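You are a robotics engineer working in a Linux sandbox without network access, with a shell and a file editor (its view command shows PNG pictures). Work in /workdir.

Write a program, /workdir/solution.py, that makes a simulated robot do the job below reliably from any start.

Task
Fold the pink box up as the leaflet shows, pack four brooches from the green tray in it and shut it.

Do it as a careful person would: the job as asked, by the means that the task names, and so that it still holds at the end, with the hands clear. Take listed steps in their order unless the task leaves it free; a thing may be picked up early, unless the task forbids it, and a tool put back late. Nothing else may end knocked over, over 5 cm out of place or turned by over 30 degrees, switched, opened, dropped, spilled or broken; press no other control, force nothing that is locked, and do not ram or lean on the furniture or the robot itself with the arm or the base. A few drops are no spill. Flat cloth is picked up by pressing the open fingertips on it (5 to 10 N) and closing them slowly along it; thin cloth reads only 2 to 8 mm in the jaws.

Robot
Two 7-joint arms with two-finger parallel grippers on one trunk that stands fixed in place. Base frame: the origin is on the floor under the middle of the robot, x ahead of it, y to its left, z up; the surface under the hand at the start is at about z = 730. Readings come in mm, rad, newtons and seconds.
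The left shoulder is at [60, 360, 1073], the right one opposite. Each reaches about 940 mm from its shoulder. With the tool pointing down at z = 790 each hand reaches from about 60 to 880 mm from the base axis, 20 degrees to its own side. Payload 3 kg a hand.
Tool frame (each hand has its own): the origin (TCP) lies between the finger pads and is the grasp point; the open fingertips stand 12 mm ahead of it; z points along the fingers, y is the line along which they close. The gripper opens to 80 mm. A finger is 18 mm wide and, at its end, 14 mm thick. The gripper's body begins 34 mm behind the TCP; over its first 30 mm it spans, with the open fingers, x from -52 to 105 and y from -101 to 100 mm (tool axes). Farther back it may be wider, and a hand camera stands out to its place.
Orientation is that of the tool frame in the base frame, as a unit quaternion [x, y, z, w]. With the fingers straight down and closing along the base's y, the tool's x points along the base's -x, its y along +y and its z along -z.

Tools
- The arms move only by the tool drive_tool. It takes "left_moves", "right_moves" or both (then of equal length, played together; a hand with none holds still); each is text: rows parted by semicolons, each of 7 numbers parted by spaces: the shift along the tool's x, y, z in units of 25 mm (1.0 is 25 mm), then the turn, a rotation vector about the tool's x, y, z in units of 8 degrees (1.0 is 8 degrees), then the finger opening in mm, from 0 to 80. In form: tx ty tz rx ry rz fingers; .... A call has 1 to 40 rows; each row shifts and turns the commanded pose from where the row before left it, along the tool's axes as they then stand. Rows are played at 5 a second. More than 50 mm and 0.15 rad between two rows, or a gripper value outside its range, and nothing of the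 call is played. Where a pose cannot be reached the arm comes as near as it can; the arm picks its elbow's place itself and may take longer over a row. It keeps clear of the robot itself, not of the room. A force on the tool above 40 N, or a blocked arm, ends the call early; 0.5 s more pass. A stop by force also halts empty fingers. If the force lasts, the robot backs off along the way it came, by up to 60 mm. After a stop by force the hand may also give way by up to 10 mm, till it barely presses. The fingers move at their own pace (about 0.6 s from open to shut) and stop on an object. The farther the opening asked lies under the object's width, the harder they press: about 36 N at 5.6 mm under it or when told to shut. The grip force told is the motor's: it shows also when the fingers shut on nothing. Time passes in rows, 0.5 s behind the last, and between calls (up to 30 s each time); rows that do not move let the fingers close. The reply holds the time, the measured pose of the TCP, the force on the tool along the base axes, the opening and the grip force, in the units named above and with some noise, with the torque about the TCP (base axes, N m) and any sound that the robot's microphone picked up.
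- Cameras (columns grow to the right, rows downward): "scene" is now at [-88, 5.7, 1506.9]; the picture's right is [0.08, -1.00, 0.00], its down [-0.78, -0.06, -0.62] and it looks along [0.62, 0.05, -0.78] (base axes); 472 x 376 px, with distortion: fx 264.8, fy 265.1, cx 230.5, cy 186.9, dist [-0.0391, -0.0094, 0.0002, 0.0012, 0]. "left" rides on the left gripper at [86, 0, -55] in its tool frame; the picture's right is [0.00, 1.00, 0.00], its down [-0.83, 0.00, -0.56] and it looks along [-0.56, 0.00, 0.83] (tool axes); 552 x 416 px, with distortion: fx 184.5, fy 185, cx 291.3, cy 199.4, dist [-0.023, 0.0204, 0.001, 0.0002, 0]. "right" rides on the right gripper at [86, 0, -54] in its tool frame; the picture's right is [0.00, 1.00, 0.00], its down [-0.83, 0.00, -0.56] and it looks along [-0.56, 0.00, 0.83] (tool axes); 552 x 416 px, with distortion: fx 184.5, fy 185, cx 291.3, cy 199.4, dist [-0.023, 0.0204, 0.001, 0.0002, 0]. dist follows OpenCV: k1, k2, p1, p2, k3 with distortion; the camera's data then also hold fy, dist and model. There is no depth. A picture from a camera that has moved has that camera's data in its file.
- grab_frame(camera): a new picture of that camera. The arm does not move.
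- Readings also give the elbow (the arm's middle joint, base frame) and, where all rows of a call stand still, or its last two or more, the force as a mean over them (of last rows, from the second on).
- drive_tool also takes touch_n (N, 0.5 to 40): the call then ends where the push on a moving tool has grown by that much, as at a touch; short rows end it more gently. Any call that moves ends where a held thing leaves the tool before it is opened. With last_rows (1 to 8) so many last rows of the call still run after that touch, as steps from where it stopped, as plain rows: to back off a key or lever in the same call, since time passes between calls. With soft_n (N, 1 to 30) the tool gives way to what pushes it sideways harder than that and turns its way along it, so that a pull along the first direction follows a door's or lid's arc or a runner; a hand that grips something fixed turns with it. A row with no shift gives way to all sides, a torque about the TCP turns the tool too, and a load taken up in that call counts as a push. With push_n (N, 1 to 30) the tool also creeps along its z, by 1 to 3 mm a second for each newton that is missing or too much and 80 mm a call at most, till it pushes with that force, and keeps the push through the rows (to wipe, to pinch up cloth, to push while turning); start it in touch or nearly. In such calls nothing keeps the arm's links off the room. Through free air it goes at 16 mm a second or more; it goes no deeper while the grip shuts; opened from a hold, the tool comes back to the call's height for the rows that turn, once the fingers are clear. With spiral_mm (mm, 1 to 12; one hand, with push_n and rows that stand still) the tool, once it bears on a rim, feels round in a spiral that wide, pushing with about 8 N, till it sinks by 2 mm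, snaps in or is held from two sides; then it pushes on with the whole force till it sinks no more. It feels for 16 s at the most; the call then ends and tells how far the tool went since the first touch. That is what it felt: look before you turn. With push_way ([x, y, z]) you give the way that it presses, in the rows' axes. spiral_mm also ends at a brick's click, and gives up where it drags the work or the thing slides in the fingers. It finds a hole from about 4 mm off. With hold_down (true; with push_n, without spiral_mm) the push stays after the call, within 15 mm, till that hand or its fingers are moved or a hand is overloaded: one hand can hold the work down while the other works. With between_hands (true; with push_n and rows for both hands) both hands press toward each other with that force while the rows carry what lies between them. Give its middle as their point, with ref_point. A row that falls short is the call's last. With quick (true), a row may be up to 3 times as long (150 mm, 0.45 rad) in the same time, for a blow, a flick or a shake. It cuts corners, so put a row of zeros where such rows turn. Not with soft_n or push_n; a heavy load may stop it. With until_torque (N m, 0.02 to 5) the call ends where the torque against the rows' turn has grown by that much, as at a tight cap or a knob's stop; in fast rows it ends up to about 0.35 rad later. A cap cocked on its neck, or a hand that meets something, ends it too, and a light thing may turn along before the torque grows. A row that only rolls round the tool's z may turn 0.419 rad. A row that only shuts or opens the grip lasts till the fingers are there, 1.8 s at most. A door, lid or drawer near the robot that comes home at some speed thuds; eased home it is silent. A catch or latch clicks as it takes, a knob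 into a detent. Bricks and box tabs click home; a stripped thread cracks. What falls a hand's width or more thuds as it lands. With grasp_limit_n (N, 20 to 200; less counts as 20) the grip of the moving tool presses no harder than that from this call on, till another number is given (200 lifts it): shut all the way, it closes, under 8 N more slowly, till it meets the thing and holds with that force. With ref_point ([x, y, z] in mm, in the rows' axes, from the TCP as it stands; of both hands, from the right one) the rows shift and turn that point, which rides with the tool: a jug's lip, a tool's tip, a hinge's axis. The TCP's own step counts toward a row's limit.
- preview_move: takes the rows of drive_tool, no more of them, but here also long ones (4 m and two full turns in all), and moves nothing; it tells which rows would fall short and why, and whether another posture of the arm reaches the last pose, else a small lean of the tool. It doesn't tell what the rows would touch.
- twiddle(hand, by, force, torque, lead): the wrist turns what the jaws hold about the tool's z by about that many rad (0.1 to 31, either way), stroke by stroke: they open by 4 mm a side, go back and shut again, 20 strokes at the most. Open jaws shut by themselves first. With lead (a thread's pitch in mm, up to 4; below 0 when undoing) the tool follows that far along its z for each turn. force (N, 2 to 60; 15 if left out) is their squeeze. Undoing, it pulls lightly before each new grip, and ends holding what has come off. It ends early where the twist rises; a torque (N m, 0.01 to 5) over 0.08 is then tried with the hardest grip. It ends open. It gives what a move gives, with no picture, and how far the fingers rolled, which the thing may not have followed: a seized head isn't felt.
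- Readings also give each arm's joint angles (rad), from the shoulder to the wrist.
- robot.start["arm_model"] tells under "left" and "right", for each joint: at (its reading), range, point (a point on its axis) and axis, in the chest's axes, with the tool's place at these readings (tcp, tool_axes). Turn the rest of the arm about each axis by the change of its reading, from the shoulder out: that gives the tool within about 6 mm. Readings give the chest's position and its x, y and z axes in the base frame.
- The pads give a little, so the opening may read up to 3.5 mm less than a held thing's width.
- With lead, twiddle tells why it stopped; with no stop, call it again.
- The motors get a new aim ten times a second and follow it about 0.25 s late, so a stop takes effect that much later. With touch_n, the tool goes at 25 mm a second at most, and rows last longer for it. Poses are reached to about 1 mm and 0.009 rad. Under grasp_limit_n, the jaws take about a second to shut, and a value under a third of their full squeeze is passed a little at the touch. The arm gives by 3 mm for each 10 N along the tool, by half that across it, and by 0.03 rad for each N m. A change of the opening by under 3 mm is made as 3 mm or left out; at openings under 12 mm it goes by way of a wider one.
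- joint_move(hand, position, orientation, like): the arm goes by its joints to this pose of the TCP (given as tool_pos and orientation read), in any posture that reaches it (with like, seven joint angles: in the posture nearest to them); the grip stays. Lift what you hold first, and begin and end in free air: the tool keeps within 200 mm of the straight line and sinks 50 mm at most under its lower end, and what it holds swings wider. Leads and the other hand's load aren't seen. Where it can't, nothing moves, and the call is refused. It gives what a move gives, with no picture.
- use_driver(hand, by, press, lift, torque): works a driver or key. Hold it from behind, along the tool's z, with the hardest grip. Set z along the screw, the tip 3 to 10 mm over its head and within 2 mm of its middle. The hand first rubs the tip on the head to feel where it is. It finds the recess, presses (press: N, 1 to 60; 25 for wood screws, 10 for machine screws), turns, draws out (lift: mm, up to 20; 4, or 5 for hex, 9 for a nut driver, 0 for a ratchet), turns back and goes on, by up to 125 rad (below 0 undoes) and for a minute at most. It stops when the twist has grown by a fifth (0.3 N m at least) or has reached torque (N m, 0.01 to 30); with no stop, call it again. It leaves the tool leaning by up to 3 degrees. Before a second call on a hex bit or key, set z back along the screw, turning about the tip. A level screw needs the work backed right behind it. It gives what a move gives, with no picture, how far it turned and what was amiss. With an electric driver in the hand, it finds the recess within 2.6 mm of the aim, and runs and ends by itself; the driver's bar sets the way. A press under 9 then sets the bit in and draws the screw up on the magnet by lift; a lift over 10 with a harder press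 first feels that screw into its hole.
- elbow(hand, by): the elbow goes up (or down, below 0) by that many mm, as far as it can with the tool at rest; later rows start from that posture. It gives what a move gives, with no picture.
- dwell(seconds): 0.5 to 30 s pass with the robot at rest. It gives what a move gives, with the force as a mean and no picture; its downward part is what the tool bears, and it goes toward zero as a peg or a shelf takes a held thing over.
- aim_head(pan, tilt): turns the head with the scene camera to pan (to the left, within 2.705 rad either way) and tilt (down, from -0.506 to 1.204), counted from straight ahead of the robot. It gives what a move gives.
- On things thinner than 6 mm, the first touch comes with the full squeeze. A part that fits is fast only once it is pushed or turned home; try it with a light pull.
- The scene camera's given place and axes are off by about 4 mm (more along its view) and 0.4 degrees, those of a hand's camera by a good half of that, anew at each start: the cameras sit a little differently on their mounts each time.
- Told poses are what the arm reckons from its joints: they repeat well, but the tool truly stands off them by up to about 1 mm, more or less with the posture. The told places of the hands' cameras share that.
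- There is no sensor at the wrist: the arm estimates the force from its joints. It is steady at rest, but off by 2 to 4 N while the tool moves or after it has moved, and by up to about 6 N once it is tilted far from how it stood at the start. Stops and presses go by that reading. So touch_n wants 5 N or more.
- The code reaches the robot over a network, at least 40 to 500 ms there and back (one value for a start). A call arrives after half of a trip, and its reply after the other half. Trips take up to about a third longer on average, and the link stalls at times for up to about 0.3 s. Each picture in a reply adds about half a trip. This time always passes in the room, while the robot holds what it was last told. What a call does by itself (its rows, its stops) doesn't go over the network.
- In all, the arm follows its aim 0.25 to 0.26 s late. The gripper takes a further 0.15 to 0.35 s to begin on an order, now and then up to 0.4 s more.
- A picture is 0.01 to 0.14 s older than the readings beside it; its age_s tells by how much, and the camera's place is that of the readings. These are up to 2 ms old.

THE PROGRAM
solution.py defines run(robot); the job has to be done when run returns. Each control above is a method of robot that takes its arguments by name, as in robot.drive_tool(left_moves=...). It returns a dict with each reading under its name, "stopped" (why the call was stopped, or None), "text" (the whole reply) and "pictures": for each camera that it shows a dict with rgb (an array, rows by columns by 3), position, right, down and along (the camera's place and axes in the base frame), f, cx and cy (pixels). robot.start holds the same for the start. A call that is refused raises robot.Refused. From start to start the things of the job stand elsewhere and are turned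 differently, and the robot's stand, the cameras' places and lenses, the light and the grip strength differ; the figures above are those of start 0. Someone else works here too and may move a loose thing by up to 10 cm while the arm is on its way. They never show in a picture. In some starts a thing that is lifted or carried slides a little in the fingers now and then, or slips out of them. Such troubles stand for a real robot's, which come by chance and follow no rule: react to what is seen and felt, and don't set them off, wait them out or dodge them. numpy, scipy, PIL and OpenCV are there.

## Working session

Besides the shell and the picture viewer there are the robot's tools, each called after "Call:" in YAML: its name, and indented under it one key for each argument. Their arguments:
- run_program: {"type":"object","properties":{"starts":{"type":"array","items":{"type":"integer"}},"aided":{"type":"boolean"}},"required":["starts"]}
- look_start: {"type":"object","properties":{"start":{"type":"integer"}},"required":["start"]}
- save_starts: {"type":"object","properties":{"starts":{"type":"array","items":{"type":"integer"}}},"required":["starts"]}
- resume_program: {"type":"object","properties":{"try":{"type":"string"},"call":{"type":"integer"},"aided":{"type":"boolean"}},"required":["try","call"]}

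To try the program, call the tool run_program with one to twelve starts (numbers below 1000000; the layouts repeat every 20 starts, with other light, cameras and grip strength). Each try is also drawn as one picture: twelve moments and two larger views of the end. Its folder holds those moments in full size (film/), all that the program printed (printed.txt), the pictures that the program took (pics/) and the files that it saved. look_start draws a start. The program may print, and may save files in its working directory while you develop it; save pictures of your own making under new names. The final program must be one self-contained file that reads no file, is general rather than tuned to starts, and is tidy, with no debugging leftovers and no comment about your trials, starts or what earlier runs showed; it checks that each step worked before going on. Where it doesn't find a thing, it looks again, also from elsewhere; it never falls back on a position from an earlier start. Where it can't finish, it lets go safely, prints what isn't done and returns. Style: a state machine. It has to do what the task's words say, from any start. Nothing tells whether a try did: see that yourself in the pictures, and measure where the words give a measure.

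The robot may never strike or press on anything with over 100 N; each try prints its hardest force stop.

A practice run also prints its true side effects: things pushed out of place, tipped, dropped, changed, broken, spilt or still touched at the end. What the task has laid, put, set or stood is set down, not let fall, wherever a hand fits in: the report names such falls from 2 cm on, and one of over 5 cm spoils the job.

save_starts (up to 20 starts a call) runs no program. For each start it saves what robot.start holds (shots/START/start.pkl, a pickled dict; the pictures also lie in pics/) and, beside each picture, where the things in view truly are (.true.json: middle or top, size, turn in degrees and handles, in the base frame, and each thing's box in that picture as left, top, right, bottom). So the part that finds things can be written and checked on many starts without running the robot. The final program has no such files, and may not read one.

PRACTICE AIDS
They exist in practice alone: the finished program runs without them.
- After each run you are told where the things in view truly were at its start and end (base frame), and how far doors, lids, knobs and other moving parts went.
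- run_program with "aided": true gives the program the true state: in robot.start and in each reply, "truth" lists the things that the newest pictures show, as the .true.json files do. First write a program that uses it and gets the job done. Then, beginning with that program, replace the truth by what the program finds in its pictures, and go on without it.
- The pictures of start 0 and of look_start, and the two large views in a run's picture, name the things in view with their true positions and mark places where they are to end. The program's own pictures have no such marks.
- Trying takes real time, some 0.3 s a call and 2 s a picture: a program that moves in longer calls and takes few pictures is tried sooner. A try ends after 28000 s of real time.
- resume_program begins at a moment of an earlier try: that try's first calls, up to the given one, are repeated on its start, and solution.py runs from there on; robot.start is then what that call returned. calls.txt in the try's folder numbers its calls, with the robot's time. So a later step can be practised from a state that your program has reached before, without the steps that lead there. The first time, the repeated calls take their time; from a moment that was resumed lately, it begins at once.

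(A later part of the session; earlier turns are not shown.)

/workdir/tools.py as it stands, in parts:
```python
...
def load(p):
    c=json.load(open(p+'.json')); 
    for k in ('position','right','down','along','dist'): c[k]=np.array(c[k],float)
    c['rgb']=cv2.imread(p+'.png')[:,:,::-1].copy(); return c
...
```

```bash
cd /workdir; ls; cat lib1.py; echo ------; cat steps.py; echo -----; tail -30 solution.py; ls runs
```

```text
lib0.py
lib1.py
pics
runs
shots
solution.py
start0
steps.py
tools.py
w
import numpy as np, cv2, pickle
from scipy.spatial.transform import Rotation as Rot
def Rz(a): return Rot.from_euler('z',a,degrees=True).as_matrix()
def Ry(a): return Rot.from_euler('y',a,degrees=True).as_matrix()
def Rx(a): return Rot.from_euler('x',a,degrees=True).as_matrix()
DOWN=np.diag([-1.,1,-1])
V=lambda *a: np.array(a,float)
np.set_printoptions(precision=1,suppress=True,linewidth=200)
class Bot:
    def __init__(s,robot):
        s.r=robot; s.last=robot.start; s.cmd={}; s.open={}
        for h in ('left','right'): s.sync(h); s.open[h]=min(80,max(0,robot.start[h+'_opening']))
    def pose(s,h):
        return np.array(s.last[h+'_tool_pos'],float), Rot.from_quat(s.last[h+'_orientation']).as_matrix()
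    def sync(s,h): s.cmd[h]=s.pose(h)
    def force(s,h): return np.array(s.last[h+'_contact_force'])
    def dense(s,h,wps,step,turn):
        p,R=s.cmd[h]; out=[]
        for (q,Q,o) in wps:
            q=np.array(q,float)
            rv=Rot.from_matrix(R.T@Q).as_rotvec()
            n=max(1,int(np.ceil(max(np.linalg.norm(q-p)/step,np.linalg.norm(rv)/turn)-1e-6)))
            for i in range(1,n+1):
                out.append((p+(q-p)*i/n,R@Rot.from_rotvec(rv*i/n).as_matrix(),o))
            p,R=q,Q
        return out
    def go(s,left=None,right=None,step=45.,turn=0.14,**kw):
        paths={h:s.dense(h,w,step,turn) for h,w in (('left',left),('right',right)) if w}
        n=max(len(p) for p in paths.values())
        for p in paths.values(): p+= [p[-1]]*(n-len(p))
        for i in range(0,n,40):
            args={}
            for h,path in paths.items():
                p,R=s.cmd[h]; rows=[]
                for q,Q,o in path[i:i+40]:
                    rows.append(list(R.T@(q-p)/25)+list(np.degrees(Rot.from_matrix(R.T@Q).as_rotvec())/8)+[o]); p,R=q,Q
                s.cmd[h]=(p,R); s.open[h]=o
                args[h+'_moves']='; '.join(' '.join('%.5f'%v for v in r) for r in rows)
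            s.last=s.r.drive_tool(**args,**kw)
            with open('log.pkl','ab') as f: pickle.dump(({k:v for k,v in s.last.items() if k!='pictures'},dict(s.cmd)),f)
            for h in paths:
                e=np.linalg.norm(s.pose(h)[0]-s.cmd[h][0])
                if e>3.5+0.45*np.linalg.norm(s.force(h)): print('SHORT',h,round(e,1)); s.sync(h)
            if s.last['stopped'] or 'out of reach' in s.last['text']:
                print('STOPPED',(s.last['stopped'] or '')[:110])
                for h in paths: s.sync(h)
                break
        for l in s.last['text'].split('\n'):
            if not l.startswith(('t:','left_','right_','chest','head','left joints','right joints','stops so far','stopped in')): print('  >>',l)
        return s.last
    def truth(s):
        return {x['name'].replace('pink box ',''):x for x in s.last['truth']}
    def angles(s):
        return ' '.join('%s=%d'%(''.join(w[0] for w in k.split()) if ' ' in k else k,x['now']) for k,x in s.truth().items() if 'now' in x)
class Frame:
    def __init__(s,c,yaw): s.c=V(c[0],c[1],730); s.yaw=yaw; s.R=Rz(yaw)
    def P(s,*p): return s.c+s.R@V(*p)
    def inv(s,p): return s.R.T@(np.array(p,float)-s.c)
    def tip(s,p,R,off=(0,0,12),o=0):
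        """pose that puts tool point off at box point p, R in the box frame"""
        Q=s.R@R
        return (s.P(*p)-Q@V(*off),Q,o)
def frame(b):
    x=b.truth()['pink box']; return Frame(x['centre'],x['yaw'])
def show(b,F,tag='',keys=None,hands=('left','right')):
    s=tag+' '
    f=lambda v:'['+' '.join('%.1f'%x for x in v)+']'
    for h in hands:
        p,R=b.pose(h); s+='%s e%s F%s '%(h[0],f(F.R.T@(p-b.cmd[h][0])),f(F.R.T@b.force(h)))
    T=b.truth(); x=T.get('pink box')
    A={(''.join(w[0] for w in k.split()) if ' ' in k else k):y['now'] for k,y in T.items() if 'now' in y}
    print(s,' '.join('%s=%.0f'%(k,a) for k,a in A.items() if (k in keys.split() if keys else abs(a)>0.7)), ('box %.0f %.0f %.0f y%.0f t%.0f'%(*F.inv(x['centre']),x['yaw']-F.yaw,x['tilt'])) if x else '')
def rowtext(p,R,wps):
    rows=[]
    for q,Q,o in wps:
        rows.append(list(R.T@(q-p)/25)+list(np.degrees(Rot.from_matrix(R.T@Q).as_rotvec())/8)+[o]); p,R=q,Q
    return '; '.join(' '.join('%.5f'%v for v in r) for r in rows)
def preview(b,h,wps):
    r=b.r.preview_move(**{h+'_moves':rowtext(*b.cmd[h],wps)})
    return r['text']
def look(b,*cams):
    for c in cams: b.r.grab_frame(camera=c)
------
HAND={1:'left',-1:'right'}
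def across(e,t): return Rx(-e*t)@Rz(-90*e)@DOWN
def along(e,t): return Rx(-e*t)@DOWN
def both(b,e,mine,other,**kw): return b.go(**{HAND[e]:mine,HAND[-e]:other},**kw)
def one(b,e,w,**kw): return b.go(**{HAND[e]:w},**kw)
def side(b,F,sg,top=142):
    e=sg
    RH=along(-e,22); offh=(0,-e*14,12); H=(-sg*30,-e*32)
    RR=across(e,24); off=(8,-14*sg*e,11)
    def Q(u,z,v): return F.tip((sg*u,e*v,z),RR,off)
    def P(r,th,v=35,dz=0):
        t=np.radians(th)
        return Q(81.5+r*np.cos(t)+np.sin(t),1.5+r*np.sin(t)-np.cos(t)+dz,v)
    both(b,e,[F.tip((sg*100,e*170,130),RR,off)],[F.tip((H[0],-e*170,130),RH,offh)])
    both(b,e,[P(58,0,dz=80)],[F.tip((*H,80),RH,offh)])
    both(b,e,[P(58,0,dz=10)],[F.tip((*H,10),RH,offh)])
    both(b,e,[P(52,0)],[F.tip((*H,-7),RH,offh)],step=3)
    one(b,e,[P(45,0)],step=2); show(b,F,'pre')
    one(b,e,[P(45,t) for t in np.arange(3,61,3)]); show(b,F,'60',hands=[HAND[e]])
    one(b,e,[Q(135,38,35),Q(138,10,62),Q(125,10,62),Q(112,24,62),Q(95,33,62)]+[P(37,t,62) for t in np.arange(80,top+1,5)]+[P(37,top,62)],step=6); show(b,F,'top',hands=[HAND[e]])
    one(b,e,[P(37,t,62) for t in np.arange(top,79,-10)]+[Q(120,35,62)],step=8); show(b,F,'  rel',hands=[])
    both(b,e,[Q(120,80,62),Q(120,110,150)],[F.tip((*H,80),RH,offh),F.tip((H[0],-e*150,110),RH,offh)])
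def ear(b,F,sg,e):
    RH=across(-e,20); RR=across(e,20)
    def Hd(u,z,o,v=40): return F.tip((sg*u,-e*v,z),RH,(0,0,0),o)
    def Q(u,v,z,o): # middle of the inner fingertip
        return F.tip((sg*u,e*v,z),RR,(0,-sg*e*(o/2+7),12),o)
    def P(a,r,o,z=16):
        t=np.radians(a); return Q(81.5-r*np.sin(t),68+r*np.cos(t),z,o)
    both(b,e,[Q(118,110,90,14)],[Hd(88,90,40)])
    both(b,e,[Q(118,110,16,14)],[Hd(88,34,40)],step=20)
    one(b,-e,[Hd(86,34,12),Hd(84,34,0),Hd(82,34,0),Hd(82,34,0)]); show(b,F,'held')
    one(b,e,[P(a,40,np.interp(a,[-20,20,90],[14,20,56])) for a in np.arange(-30,131,10)]); show(b,F,'130')
    one(b,e,[F.tip((sg*82,e*33,27),RR,(0,0,0),o) for o in (46,36,26,16,12,0,0,0)]); show(b,F,'shut'); print(b.last[HAND[e]+'_opening'])
    one(b,e,[F.tip((sg*82,e*33,27),RR,(0,0,0),o) for o in (30,30,30)]+[F.tip((sg*82,e*33,90),RR,(0,0,0),30)],step=15); show(b,F,'rel',hands=[])
    one(b,-e,[Hd(84,34,30)]*3+[Hd(86,90,30)],step=15); show(b,F,'rel',hands=[])
def front(b,F,sg=1):
    RH=across(1,22)
    def Hd(u,z,o,v=45): return F.tip((sg*u,v,z),RH,(0,0,0),o)
    def Q(v,z,lean,tilt,o=0,u=0,corner=14):
        return F.tip((u,v,z),Rx(tilt)@Ry(lean)@DOWN,(-8*min(1,lean/10),o/2+corner,11.5),o)
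    def P(r,th,lean,tilt,o=0):
        t=np.radians(th); return Q(-71.5-r*np.cos(t)-np.sin(t),1.5+r*np.sin(t)-np.cos(t),lean,tilt,o)
    b.go(left=[Hd(88,100,40,100)],right=[Q(-190,120,24,0)])
    b.go(left=[Hd(88,90,40),Hd(88,34,40)],right=[Q(-185,10,24,0)],step=20)
    b.go(left=[Hd(86,34,12),Hd(84,34,0),Hd(82,34,0),Hd(82,34,0)]); show(b,F,'held')
    b.go(right=[P(108,0,24,0)],step=3)
    b.go(right=[P(99.5,0,24,0)],step=2); show(b,F,'pre')
    b.go(right=[P(99.5,t,24,0) for t in np.arange(2,21,2)]); show(b,F,'20')
    b.go(right=[P(np.interp(t,[45,75],[99.5,88]),t,np.interp(t,[40,80],[24,0]),np.interp(t,[20,50],[0,25])) for t in np.arange(23,90,3)]); show(b,F,'90')
def roll(b,F):
    def S(psi,r=30):
        tilt=np.interp(psi,[-60,-10,90],[0,22,25]); t=np.radians(tilt); a=np.radians(psi)
        k=np.radians(np.interp(psi,[0,90],[0,90]))
        hinge=V(-71.5+7*np.cos(k),50.5+7*np.sin(k))
        d=V(np.cos(a),np.sin(a)); n=V(-np.sin(a),np.cos(a)); y=V(np.cos(t),np.sin(t))
        mid=hinge+d*r+n*(1.5+7*abs(y@n))
        pad=mid-7*y
        o=float(np.clip((pad[0]+73.5)/np.cos(t),40 if psi>10 else 0,80)) if psi<70 else 20
        return F.tip((0,pad[0],pad[1]),Rx(tilt)@DOWN,(0,o/2,12),o)
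    for a0,a1 in ((90,60),(60,30),(30,0),(0,-30),(-30,-60),(-60,-80)):
        b.go(right=[S(p,33) for p in np.arange(a0-5,a1-1,-5)]); show(b,F,'psi %d o %.0f'%(a1,b.last['right_opening']))
    b.go(right=[F.tip((0,-68,14),DOWN,(0,0,12),o) for o in (14,14,14,0,0,0)]); show(b,F,'shut o %.1f'%b.last['right_opening'])
    b.go(right=[F.tip((0,-68,14),DOWN,(0,0,12),o) for o in (40,40,40)]); show(b,F,'open')
-----
    b.go(left=[Hd(88,90,40),Hd(88,34,40)],right=[Q(-185,10,24,0)],step=20)
    b.go(left=[Hd(86,34,12),Hd(84,34,0),Hd(82,34,0),Hd(82,34,0)]); show(b,F,'held')
    b.go(right=[P(108,0,24,0)],step=3)
    b.go(right=[P(99.5,0,24,0)],step=2); show(b,F,'pre')
    b.go(right=[P(99.5,t,24,0) for t in np.arange(2,21,2)]); show(b,F,'20')
    b.go(right=[P(np.interp(t,[45,75],[99.5,88]),t,np.interp(t,[40,80],[24,0]),np.interp(t,[20,50],[0,25])) for t in np.arange(23,90,3)]); show(b,F,'90')
def roll(b,F):
    def S(psi,r=30):
        tilt=np.interp(psi,[-60,-10,90],[0,22,25]); t=np.radians(tilt); a=np.radians(psi)
        k=np.radians(np.interp(psi,[0,90],[0,90]))
        hinge=V(-71.5+7*np.cos(k),50.5+7*np.sin(k))
        d=V(np.cos(a),np.sin(a)); n=V(-np.sin(a),np.cos(a)); y=V(np.cos(t),np.sin(t))
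        mid=hinge+d*r+n*(1.5+7*abs(y@n))
        pad=mid-7*y
        o=float(np.clip((pad[0]+73.5)/np.cos(t),40 if psi>10 else 0,80)) if psi<70 else 20
        return F.tip((0,pad[0],pad[1]),Rx(tilt)@DOWN,(0,o/2,12),o)
    for a0,a1 in ((90,60),(60,30),(30,0),(0,-30),(-30,-60),(-60,-80)):
        b.go(right=[S(p,33) for p in np.arange(a0-5,a1-1,-5)]); show(b,F,'psi %d o %.0f'%(a1,b.last['right_opening']))
    b.go(right=[F.tip((0,-68,14),DOWN,(0,0,12),o) for o in (14,14,14,0,0,0)]); show(b,F,'shut o %.1f'%b.last['right_opening'])
    b.go(right=[F.tip((0,-68,14),DOWN,(0,0,12),o) for o in (40,40,40)]); show(b,F,'open')
def run(robot):
    b=Bot(robot); F=frame(b)
    b.go(left=[F.tip((80,100,120),across(1,20),o=30),F.tip((-80,100,120),across(1,20),o=30)],right=[F.tip((80,-100,120),across(-1,20),o=30),F.tip((-80,-100,120),across(-1,20),o=30)])
    ear(b,F,-1,-1)
    ear(b,F,-1,1)
    F=frame(b)
    b.go(left=[F.tip((-80,100,120),across(1,20),o=30)],right=[F.tip((-80,-190,120),across(-1,20),o=30)])
    front(b,F)
    roll(b,F)
    look(b,'left','right')
002_start0
003_start0
004_start9
005_start17
006_start17
007_start17
008_start17
009_start17
010_start17
011_start17
012_start17
013_start17
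014_start17
015_start17
```

```bash
cd /workdir; cat tools.py; ls w; cat runs/015*/calls.txt | cut -c1-150 | head -100; cat shots/17/pics/*scene.true.json | head -150
```

```text
import numpy as np, cv2, json
def load(p):
    c=json.load(open(p+'.json')); 
    for k in ('position','right','down','along','dist'): c[k]=np.array(c[k],float)
    c['rgb']=cv2.imread(p+'.png')[:,:,::-1].copy(); return c
def project(c,P):
    d=np.asarray(P,float)-c['position']
    z=d@c['along']; x=d@c['right']/z; y=d@c['down']/z
    k1,k2,p1,p2,k3=c['dist']; r2=x*x+y*y
    g=1+k1*r2+k2*r2*r2+k3*r2**3
    u=x*g+2*p1*x*y+p2*(r2+2*x*x); v=y*g+p1*(r2+2*y*y)+2*p2*x*y
    return np.stack([c['f']*u+c['cx'],c['fy']*v+c['cy']],-1)
def ortho(c,cen,yaw,xr,yr,z,s):
    a=np.radians(yaw); X,Y=np.meshgrid(np.arange(xr[0],xr[1],1/s),np.arange(yr[1],yr[0],-1/s))
    P=np.stack([cen[0]+X*np.cos(a)-Y*np.sin(a),cen[1]+X*np.sin(a)+Y*np.cos(a),np.full_like(X,z)],-1)
    uv=project(c,P).astype(np.float32)
    return cv2.remap(c['rgb'],uv[...,0],uv[...,1],cv2.INTER_CUBIC)
all0.png
all1.png
hand.py
l003.png
l005.png
maps.py
o.png
p.sh
s0.png
1 3.6 s drive_tool
2 4.9 s drive_tool
3 6.0 s drive_tool
4 7.8 s drive_tool
5 9.2 s drive_tool
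6 13.7 s drive_tool
7 22.1 s drive_tool
8 25.8 s drive_tool
9 27.4 s drive_tool
10 30.4 s drive_tool
11 31.8 s drive_tool
12 32.9 s drive_tool
13 34.7 s drive_tool
14 36.0 s drive_tool
15 40.6 s drive_tool
16 49.0 s drive_tool
17 52.0 s drive_tool
18 53.7 s drive_tool
19 56.8 s drive_tool
20 58.1 s drive_tool
21 59.5 s drive_tool
22 60.9 s drive_tool
23 65.3 s drive_tool
24 68.2 s drive_tool
25 71.6 s drive_tool
26 73.5 s drive_tool
27 75.0 s drive_tool
28 76.4 s drive_tool
29 77.8 s drive_tool
30 81.7 s drive_tool
31 84.3 s drive_tool
32 86.9 s drive_tool
33 88.8 s drive_tool
34 88.9 s grab_frame
35 89.0 s grab_frame
36 91.5 s drive_tool
37 92.5 s drive_tool
38 93.9 s drive_tool
39 95.4 s drive_tool
40 99.3 s drive_tool
41 102.2 s drive_tool
42 104.8 s drive_tool
43 106.7 s drive_tool
44 109.0 s drive_tool
45 110.3 s drive_tool
46 111.7 s drive_tool
47 115.7 s drive_tool
48 119.0 s drive_tool
49 122.2 s drive_tool
50 124.2 s drive_tool
51 125.7 s drive_tool
52 128.8 s drive_tool
53 130.6 s drive_tool
54 131.9 s drive_tool
55 133.3 s drive_tool
56 134.9 s drive_tool
57 137.4 s drive_tool
58 142.6 s drive_tool
59 144.4 s drive_tool
60 146.1 s drive_tool
61 148.9 s drive_tool
62 150.7 s drive_tool
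63 152.4 s drive_tool
64 153.8 s drive_tool
65 155.9 s drive_tool
66 157.5 s drive_tool
67 157.6 s grab_frame
68 157.6 s grab_frame
{"time_s": 0.0, "things": [{"name": "pink box", "centre": [526.0, 114.0, 731.0], "size": [163.0, 143.0, 3.0], "yaw": -5.0, "tilt": 0, "foot_top_z": [730.0, 733.0], "box": [171, 182, 212, 216]}, {"name": "brooch", "centre": [626.0, -287.0, 746.0], "size": [37.0, 37.0, 24.0], "yaw": 38.0, "tilt": 0, "foot_top_z": [734.0, 758.0], "box": [282, 169, 291, 179]}, {"name": "pink box inside", "top": [526.0, 115.0, 733.0], "size": [136.0, 106.0], "yaw": -5.0}, {"name": "brooch", "centre": [676.0, -232.0, 746.0], "size": [37.0, 37.0, 24.0], "yaw": -42.0, "tilt": 0, "foot_top_z": [734.0, 758.0], "box": [268, 162, 276, 170]}, {"name": "brooch", "centre": [570.0, -237.0, 746.0], "size": [37.0, 37.0, 24.0], "yaw": 78.0, "tilt": 0, "foot_top_z": [734.0, 758.0], "box": [272, 179, 281, 189]}, {"name": "brooch", "centre": [620.0, -181.0, 746.0], "size": [37.0, 37.0, 24.0], "yaw": -2.0, "tilt": 0, "foot_top_z": [734.0, 758.0], "box": [257, 172, 267, 180]}, {"name": "green tray", "centre": [623.0, -234.0, 735.0], "size": [170.0, 170.0, 10.0], "yaw": 138.0, "tilt": 0, "foot_top_z": [730.0, 740.0], "box": [247, 157, 300, 198]}, {"name": "pink box right side", "centre": [631.0, 104.0, 731.0], "moves": "turns", "axis": [-0.09, -1.0, 0.0], "pivot": [607.0, 106.0, 731.0], "now": -0.0, "shut_open": [90.0, 0.0], "box": [180, 174, 212, 183]}, {"name": "box leaflet", "centre": [878.0, 152.0, 863.0], "size": [420.0, 193.0, 265.0], "yaw": -95.0, "tilt": 0, "foot_top_z": [730.0, 995.0], "box": [134, 86, 231, 157]}, {"name": "pink box right back ear", "centre": [640.0, 199.0, 731.0], "handles": [[638.0, 221.0, 731.0]], "moves": "turns", "axis": [1.0, -0.09, 0.0], "pivot": [638.0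, 172.0, 731.0], "now": 0.0, "shut_open": [90.0, 0.0], "box": [167, 175, 181, 182]}, {"name": "pink box right front ear", "centre": [622.0, 7.0, 731.0], "handles": [[616.0, -15.0, 731.0]], "moves": "turns", "axis": [-1.0, 0.09, 0.0], "pivot": [626.0, 36.0, 731.0], "now": -0.0, "shut_open": [90.0, 0.0], "box": [211, 176, 226, 183]}, {"name": "pink box back wall", "centre": [534.0, 210.0, 731.0], "moves": "turns", "axis": [1.0, -0.09, 0.0], "pivot": [532.0, 185.0, 731.0], "now": -0.0, "shut_open": [90.0, 0.0], "box": [159, 182, 179, 215]}, {"name": "pink box right lid wing", "centre": [638.0, 294.0, 731.0], "handles": [[654.0, 304.0, 731.0]], "moves": "turns", "axis": [-0.09, -1.0, 0.0], "pivot": [619.0, 293.0, 731.0], "now": 0.0, "shut_open": [90.0, 0.0], "box": [138, 176, 166, 183]}, {"name": "pink box front wall", "centre": [517.0, 18.0, 731.0], "moves": "turns", "axis": [-1.0, 0.09, 0.0], "pivot": [519.0, 42.0, 731.0], "now": -0.0, "shut_open": [90.0, 0.0], "box": [208, 183, 224, 217]}, {"name": "pink box wall top", "centre": [514.0, -10.0, 731.0], "moves": "turns", "axis": [-1.0, 0.09, 0.0], "pivot": [515.0, -6.0, 731.0], "now": -0.0, "shut_open": [90.0, 0.0], "box": [221, 184, 225, 216]}, {"name": "pink box lid", "centre": [543.0, 300.0, 731.0], "moves": "turns", "axis": [1.0, -0.09, 0.0], "pivot": [537.0, 234.0, 731.0], "now": 0.0, "shut_open": [90.0, 0.0], "box": [126, 182, 167, 214]}]}
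```

View /workdir/start0/pics/000_scene.png

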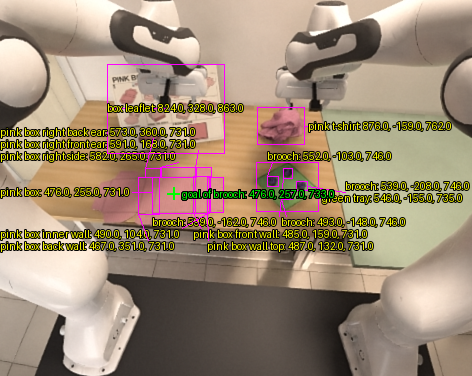

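```bash
cd /workdir; ls runs/015*/ runs/015*/film runs/015*/pics; cat runs/015*/printed.txt; cat w/p.sh; cat w/hand.py | head -50
```

```text
runs/015_start17/:
calls.txt
film
film.png
log.pkl
pics
printed.txt
solution.py

runs/015_start17/film:
00_0s.png
01_14s.png
02_27s.png
03_41s.png
04_57s.png
05_72s.png
06_84s.png
07_99s.png
08_110s.png
09_126s.png
10_143s.png
11_158s.png

runs/015_start17/pics:
048_right.json
048_right.png
089_left.json
089_left.png
090_right.json
090_right.png
held l e[0.4 -0.6 0.5] F[-1.1 1.0 0.8] r e[0.2 1.3 -1.2] F[-0.6 -1.2 0.0]  ls=90 lfe=-1 lbe=-1 rbe=93 box 0 0 2 y0 t0
130 l e[0.4 -0.6 0.6] F[-0.8 2.0 0.8] r e[1.0 0.8 -1.0] F[1.1 -0.2 -0.2]  lfe=146 ls=90 lbe=-1 rbe=93 rfe=95 box -0 1 2 y0 t0
shut l e[-0.7 -0.5 0.7] F[-1.7 2.6 0.4] r e[1.8 0.8 -1.1] F[3.7 -2.1 -0.1]  lfe=172 ls=91 lbe=-1 rfe=95 rbe=93 box -1 -0 2 y0 t0
8.7
rel  ls=90 lbe=-1 lfe=94 rbe=93 rfe=95 box 0 0 2 y0 t0
rel  lfe=94 ls=70 lbe=-1 rfe=95 rbe=93 box 1 0 2 y0 t0
held l e[-0.8 0.2 0.5] F[-0.7 2.3 1.3] r e[0.1 1.3 -0.5] F[-0.7 -0.1 2.5]  ls=90 lfe=94 lbe=-1 rfe=95 box 0 0 2 y0 t0
130 l e[0.1 0.2 0.1] F[0.6 3.6 -0.6] r e[0.4 1.0 -0.5] F[-0.9 -0.2 4.2]  lbe=148 ls=90 lfe=94 rfe=95 rbe=93 box 1 -1 2 y0 t0
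shut l e[1.6 0.1 0.8] F[3.2 -0.1 0.3] r e[-1.1 1.6 -0.5] F[-3.4 -0.6 4.4]  lbe=172 ls=90 lfe=94 rfe=95 rbe=93 box -2 1 2 y1 t0
8.7
rel  ls=90 lfe=94 lbe=96 rfe=95 rbe=93 rs=69 box 1 -1 1 y0 t0
rel  lfe=94 lbe=96 ls=70 rfe=95 rbe=93 box 2 -1 2 y0 t0
held l e[-0.2 0.7 0.3] F[2.6 0.8 1.4] r e[0.5 0.6 -1.8] F[1.4 0.3 1.0]  rbe=88 rs=90 rfe=95 lfe=93 lbe=96 box 0 0 1 y0 t0
pre l e[-0.3 1.4 0.2] F[3.1 2.8 1.2] r e[1.0 -1.5 0.5] F[0.3 -8.7 8.7]  rbe=88 rs=90 rfe=95 lfe=93 lbe=96 box -0 1 1 y0 t0
20 l e[0.2 2.4 0.4] F[2.3 5.2 2.1] r e[-0.3 -0.0 -2.5] F[0.8 -4.0 0.3]  rbe=88 iw=7 rs=90 wt=8 fw=11 rfe=95 lfe=93 lbe=96 box -0 2 1 y0 t0
90 l e[-0.1 1.6 0.0] F[2.3 4.1 1.6] r e[0.9 -0.3 -0.9] F[-1.5 -3.1 0.0]  iw=11 rbe=88 rs=90 wt=68 fw=35 rfe=95 lfe=93 ls=70 lbe=96 box -0 1 1 y0 t0
psi 60 o 40 l e[-0.2 1.3 0.0] F[2.4 2.9 1.9] r e[0.5 -0.5 0.0] F[-0.3 -1.6 2.2]  rbe=88 rs=90 iw=10 wt=81 fw=14 rfe=95 lfe=93 ls=70 lbe=96 box 0 0 1 y0 t0
psi 30 o 40 l e[-0.3 1.1 0.0] F[2.1 3.2 2.0] r e[0.5 0.6 -0.1] F[-0.6 -1.3 2.8]  rbe=88 rs=90 iw=10 rfe=95 fw=8 lfe=93 wt=112 ls=70 lbe=96 box 0 0 1 y0 t0
psi 0 o 39 l e[-0.3 0.4 0.0] F[2.1 0.9 2.3] r e[0.4 0.4 -0.1] F[-1.1 0.5 2.7]  rbe=88 rs=90 iw=9 rfe=95 fw=4 lfe=93 wt=135 ls=70 lbe=96 box 0 0 1 y0 t0
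psi -30 o 36 l e[-0.4 0.6 0.0] F[2.0 0.4 2.7] r e[0.6 0.3 -0.3] F[-0.3 -1.3 2.0]  rbe=88 iw=7 rs=90 fw=9 rfe=98 lfe=96 wt=143 ls=70 lbe=96 box 0 0 1 y0 t0
psi -60 o 25 l e[-0.3 0.7 0.0] F[1.7 1.5 3.0] r e[0.9 0.8 1.3] F[1.2 -1.5 2.8]  iw=7 rbe=88 rs=90 fw=10 rfe=105 wt=147 lfe=99 ls=69 lbe=96 box 0 0 1 y0 t0
psi -80 o 16 l e[-0.3 0.9 0.0] F[1.9 2.0 2.3] r e[1.0 1.8 1.0] F[1.2 0.4 2.6]  iw=7 rbe=88 fw=7 rs=90 rfe=111 wt=154 lfe=101 ls=69 lbe=96 box 0 0 1 y0 t0
shut o 0.0 l e[-0.2 0.9 0.0] F[1.7 2.9 3.1] r e[1.1 0.7 0.8] F[1.1 -1.9 3.9]  iw=11 fw=10 rbe=88 rs=90 wt=157 rfe=122 lfe=111 ls=69 lbe=96 box 0 0 1 y0 t0
open l e[-0.5 0.1 0.0] F[-0.2 0.4 1.7] r e[1.0 1.7 0.4] F[0.9 0.5 3.0]  iw=7 rbe=88 fw=2 rs=90 rfe=106 wt=158 lfe=101 ls=69 lbe=96 box -1 -1 1 y0 t0
#!/bin/bash
cat $(ls -d /workdir/runs/* | tail -${2:-1} | head -1)/printed.txt | cut -c1-${1:-250}
import sys; sys.path.insert(0,'/workdir')
from tools import *
import glob
fs=sorted(glob.glob('runs/003_start0/pics/*_right.png'))[1:]
ims=[]
for f in [fs[0],fs[1],fs[2],fs[4]]:
    c=load(f[:-4]); s=2.6
    X,Z=np.meshgrid(np.arange(-150,150,1/s),np.arange(170,-30,-1/s))
    P=np.stack([500+X,110+0*X,930+Z],-1)
    uv=project(c,P).astype(np.float32)
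    im=cv2.remap(c['rgb'],uv[...,0],uv[...,1],cv2.INTER_CUBIC)
    for x in range(-140,150,20):
        cv2.line(im,(int((x+150)*s),im.shape[0]-8),(int((x+150)*s),im.shape[0]),(0,0,255)); cv2.putText(im,str(x),(int((x+150)*s)-10,im.shape[0]-10),0,0.35,(0,0,255))
    for z in range(-20,170,20):
        cv2.line(im,(0,int((170-z)*s)),(8,int((170-z)*s)),(0,0,255)); cv2.putText(im,str(z),(10,int((170-z)*s)+4),0,0.35,(0,0,255))
    ims.append(im)
cv2.imwrite('w/o.png',np.vstack([np.hstack(ims[:2]),np.hstack(ims[2:])])[:,:,::-1])
```

View /workdir/runs/015_start17/film.png

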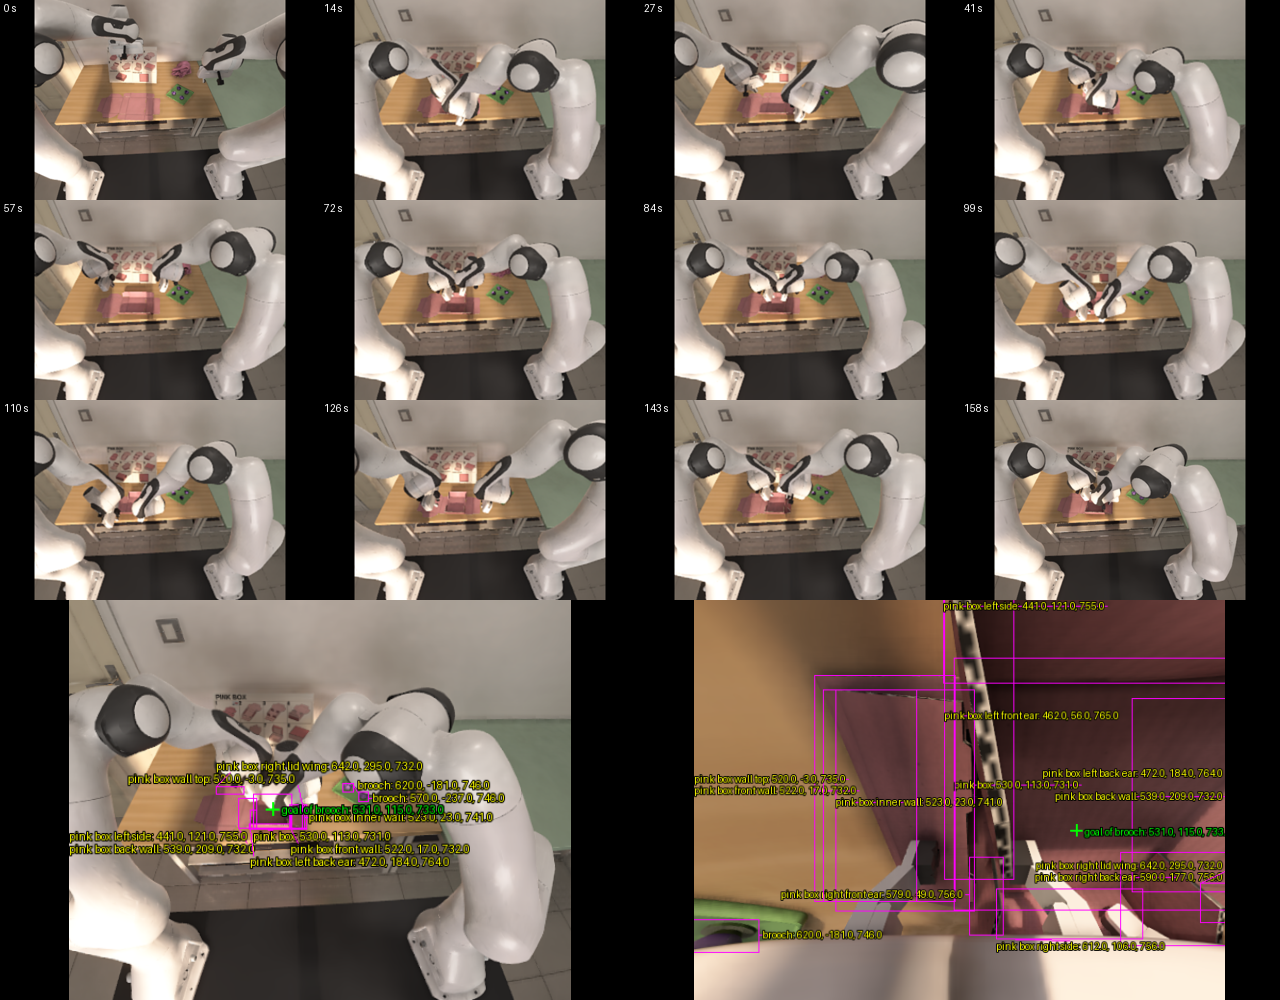

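```bash
cd /workdir; ls runs/00[2-4]*/pics; cat shots/17/pics/*left.true.json | python3 -c "
import json,sys
for t in json.load(sys.stdin)['things']: print(t)"
```

```text
runs/002_start0/pics:
000_left.json
000_left.png
000_right.json
000_right.png
000_scene.json
000_scene.png
003_left.json
003_left.png
005_left.json
005_left.png
008_left.json
008_left.png
010_left.json
010_left.png
013_left.json
013_left.png
015_right.json
015_right.png

runs/003_start0/pics:
000_left.json
000_left.png
000_right.json
000_right.png
000_scene.json
000_scene.png
006_right.json
006_right.png
010_right.json
010_right.png
014_right.json
014_right.png
017_right.json
017_right.png
021_right.json
021_right.png

runs/004_start9/pics:
000_left.json
000_left.png
000_right.json
000_right.png
000_scene.json
000_scene.png
021_scene.json
021_scene.png
022_left.json
022_left.png
023_right.json
023_right.png
{'name': 'pink box', 'centre': [526.0, 114.0, 731.0], 'size': [163.0, 143.0, 3.0], 'yaw': -5.0, 'tilt': 0, 'foot_top_z': [730.0, 733.0], 'box': [231, -34, 333, 111]}
{'name': 'brooch', 'centre': [626.0, -287.0, 746.0], 'size': [37.0, 37.0, 24.0], 'yaw': 38.0, 'tilt': 0, 'foot_top_z': [734.0, 758.0], 'box': [48, 104, 84, 128]}
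{'name': 'pink box inside', 'top': [526.0, 115.0, 733.0], 'size': [136.0, 106.0], 'yaw': -5.0}
{'name': 'brooch', 'centre': [676.0, -232.0, 746.0], 'size': [37.0, 37.0, 24.0], 'yaw': -42.0, 'tilt': 0, 'foot_top_z': [734.0, 758.0], 'box': [101, 134, 127, 153]}
{'name': 'brooch', 'centre': [570.0, -237.0, 746.0], 'size': [37.0, 37.0, 24.0], 'yaw': 78.0, 'tilt': 0, 'foot_top_z': [734.0, 758.0], 'box': [52, 65, 92, 95]}
{'name': 'brooch', 'centre': [620.0, -181.0, 746.0], 'size': [37.0, 37.0, 24.0], 'yaw': -2.0, 'tilt': 0, 'foot_top_z': [734.0, 758.0], 'box': [110, 104, 138, 126]}
{'name': 'green tray', 'centre': [623.0, -234.0, 735.0], 'size': [170.0, 170.0, 10.0], 'yaw': 138.0, 'tilt': 0, 'foot_top_z': [730.0, 740.0], 'box': [20, 21, 163, 171]}
{'name': 'pink box right side', 'centre': [631.0, 104.0, 731.0], 'moves': 'turns', 'axis': [-0.09, -1.0, 0.0], 'pivot': [607.0, 106.0, 731.0], 'now': -0.0, 'shut_open': [90.0, 0.0], 'box': [240, 103, 313, 136]}
{'name': 'box leaflet', 'centre': [878.0, 152.0, 863.0], 'size': [420.0, 193.0, 265.0], 'yaw': -95.0, 'tilt': 0, 'foot_top_z': [730.0, 995.0], 'box': [173, 179, 414, 344]}
{'name': 'pink box right back ear', 'centre': [640.0, 199.0, 731.0], 'handles': [[638.0, 221.0, 731.0]], 'moves': 'turns', 'axis': [1.0, -0.09, 0.0], 'pivot': [638.0, 172.0, 731.0], 'now': 0.0, 'shut_open': [90.0, 0.0], 'box': [309, 112, 341, 137]}
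{'name': 'pink box right front ear', 'centre': [622.0, 7.0, 731.0], 'handles': [[616.0, -15.0, 731.0]], 'moves': 'turns', 'axis': [-1.0, 0.09, 0.0], 'pivot': [626.0, 36.0, 731.0], 'now': -0.0, 'shut_open': [90.0, 0.0], 'box': [209, 101, 242, 129]}
{'name': 'pink box back wall', 'centre': [534.0, 210.0, 731.0], 'moves': 'turns', 'axis': [1.0, -0.09, 0.0], 'pivot': [532.0, 185.0, 731.0], 'now': -0.0, 'shut_open': [90.0, 0.0], 'box': [314, -18, 368, 113]}
{'name': 'pink box right lid wing', 'centre': [638.0, 294.0, 731.0], 'handles': [[654.0, 304.0, 731.0]], 'moves': 'turns', 'axis': [-0.09, -1.0, 0.0], 'pivot': [619.0, 293.0, 731.0], 'now': 0.0, 'shut_open': [90.0, 0.0], 'box': [342, 111, 402, 137]}
{'name': 'pink box front wall', 'centre': [517.0, 18.0, 731.0], 'moves': 'turns', 'axis': [-1.0, 0.09, 0.0], 'pivot': [519.0, 42.0, 731.0], 'now': -0.0, 'shut_open': [90.0, 0.0], 'box': [192, -42, 239, 103]}
{'name': 'pink box wall top', 'centre': [514.0, -10.0, 731.0], 'moves': 'turns', 'axis': [-1.0, 0.09, 0.0], 'pivot': [515.0, -6.0, 731.0], 'now': -0.0, 'shut_open': [90.0, 0.0], 'box': [188, -38, 213, 98]}
{'name': 'pink box lid', 'centre': [543.0, 300.0, 731.0], 'moves': 'turns', 'axis': [1.0, -0.09, 0.0], 'pivot': [537.0, 234.0, 731.0], 'now': 0.0, 'shut_open': [90.0, 0.0], 'box': [340, -13, 457, 118]}
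```

```bash
cd /workdir; python3 -c "
import cv2,numpy as np
ims=[cv2.imread('runs/002_start0/pics/%s.png'%n) for n in ('003_left','005_left','008_left','010_left')]
cv2.imwrite('w/o.png',np.vstack([np.hstack(ims[:2]),np.hstack(ims[2:])]))"
```

```text
(no output)
```

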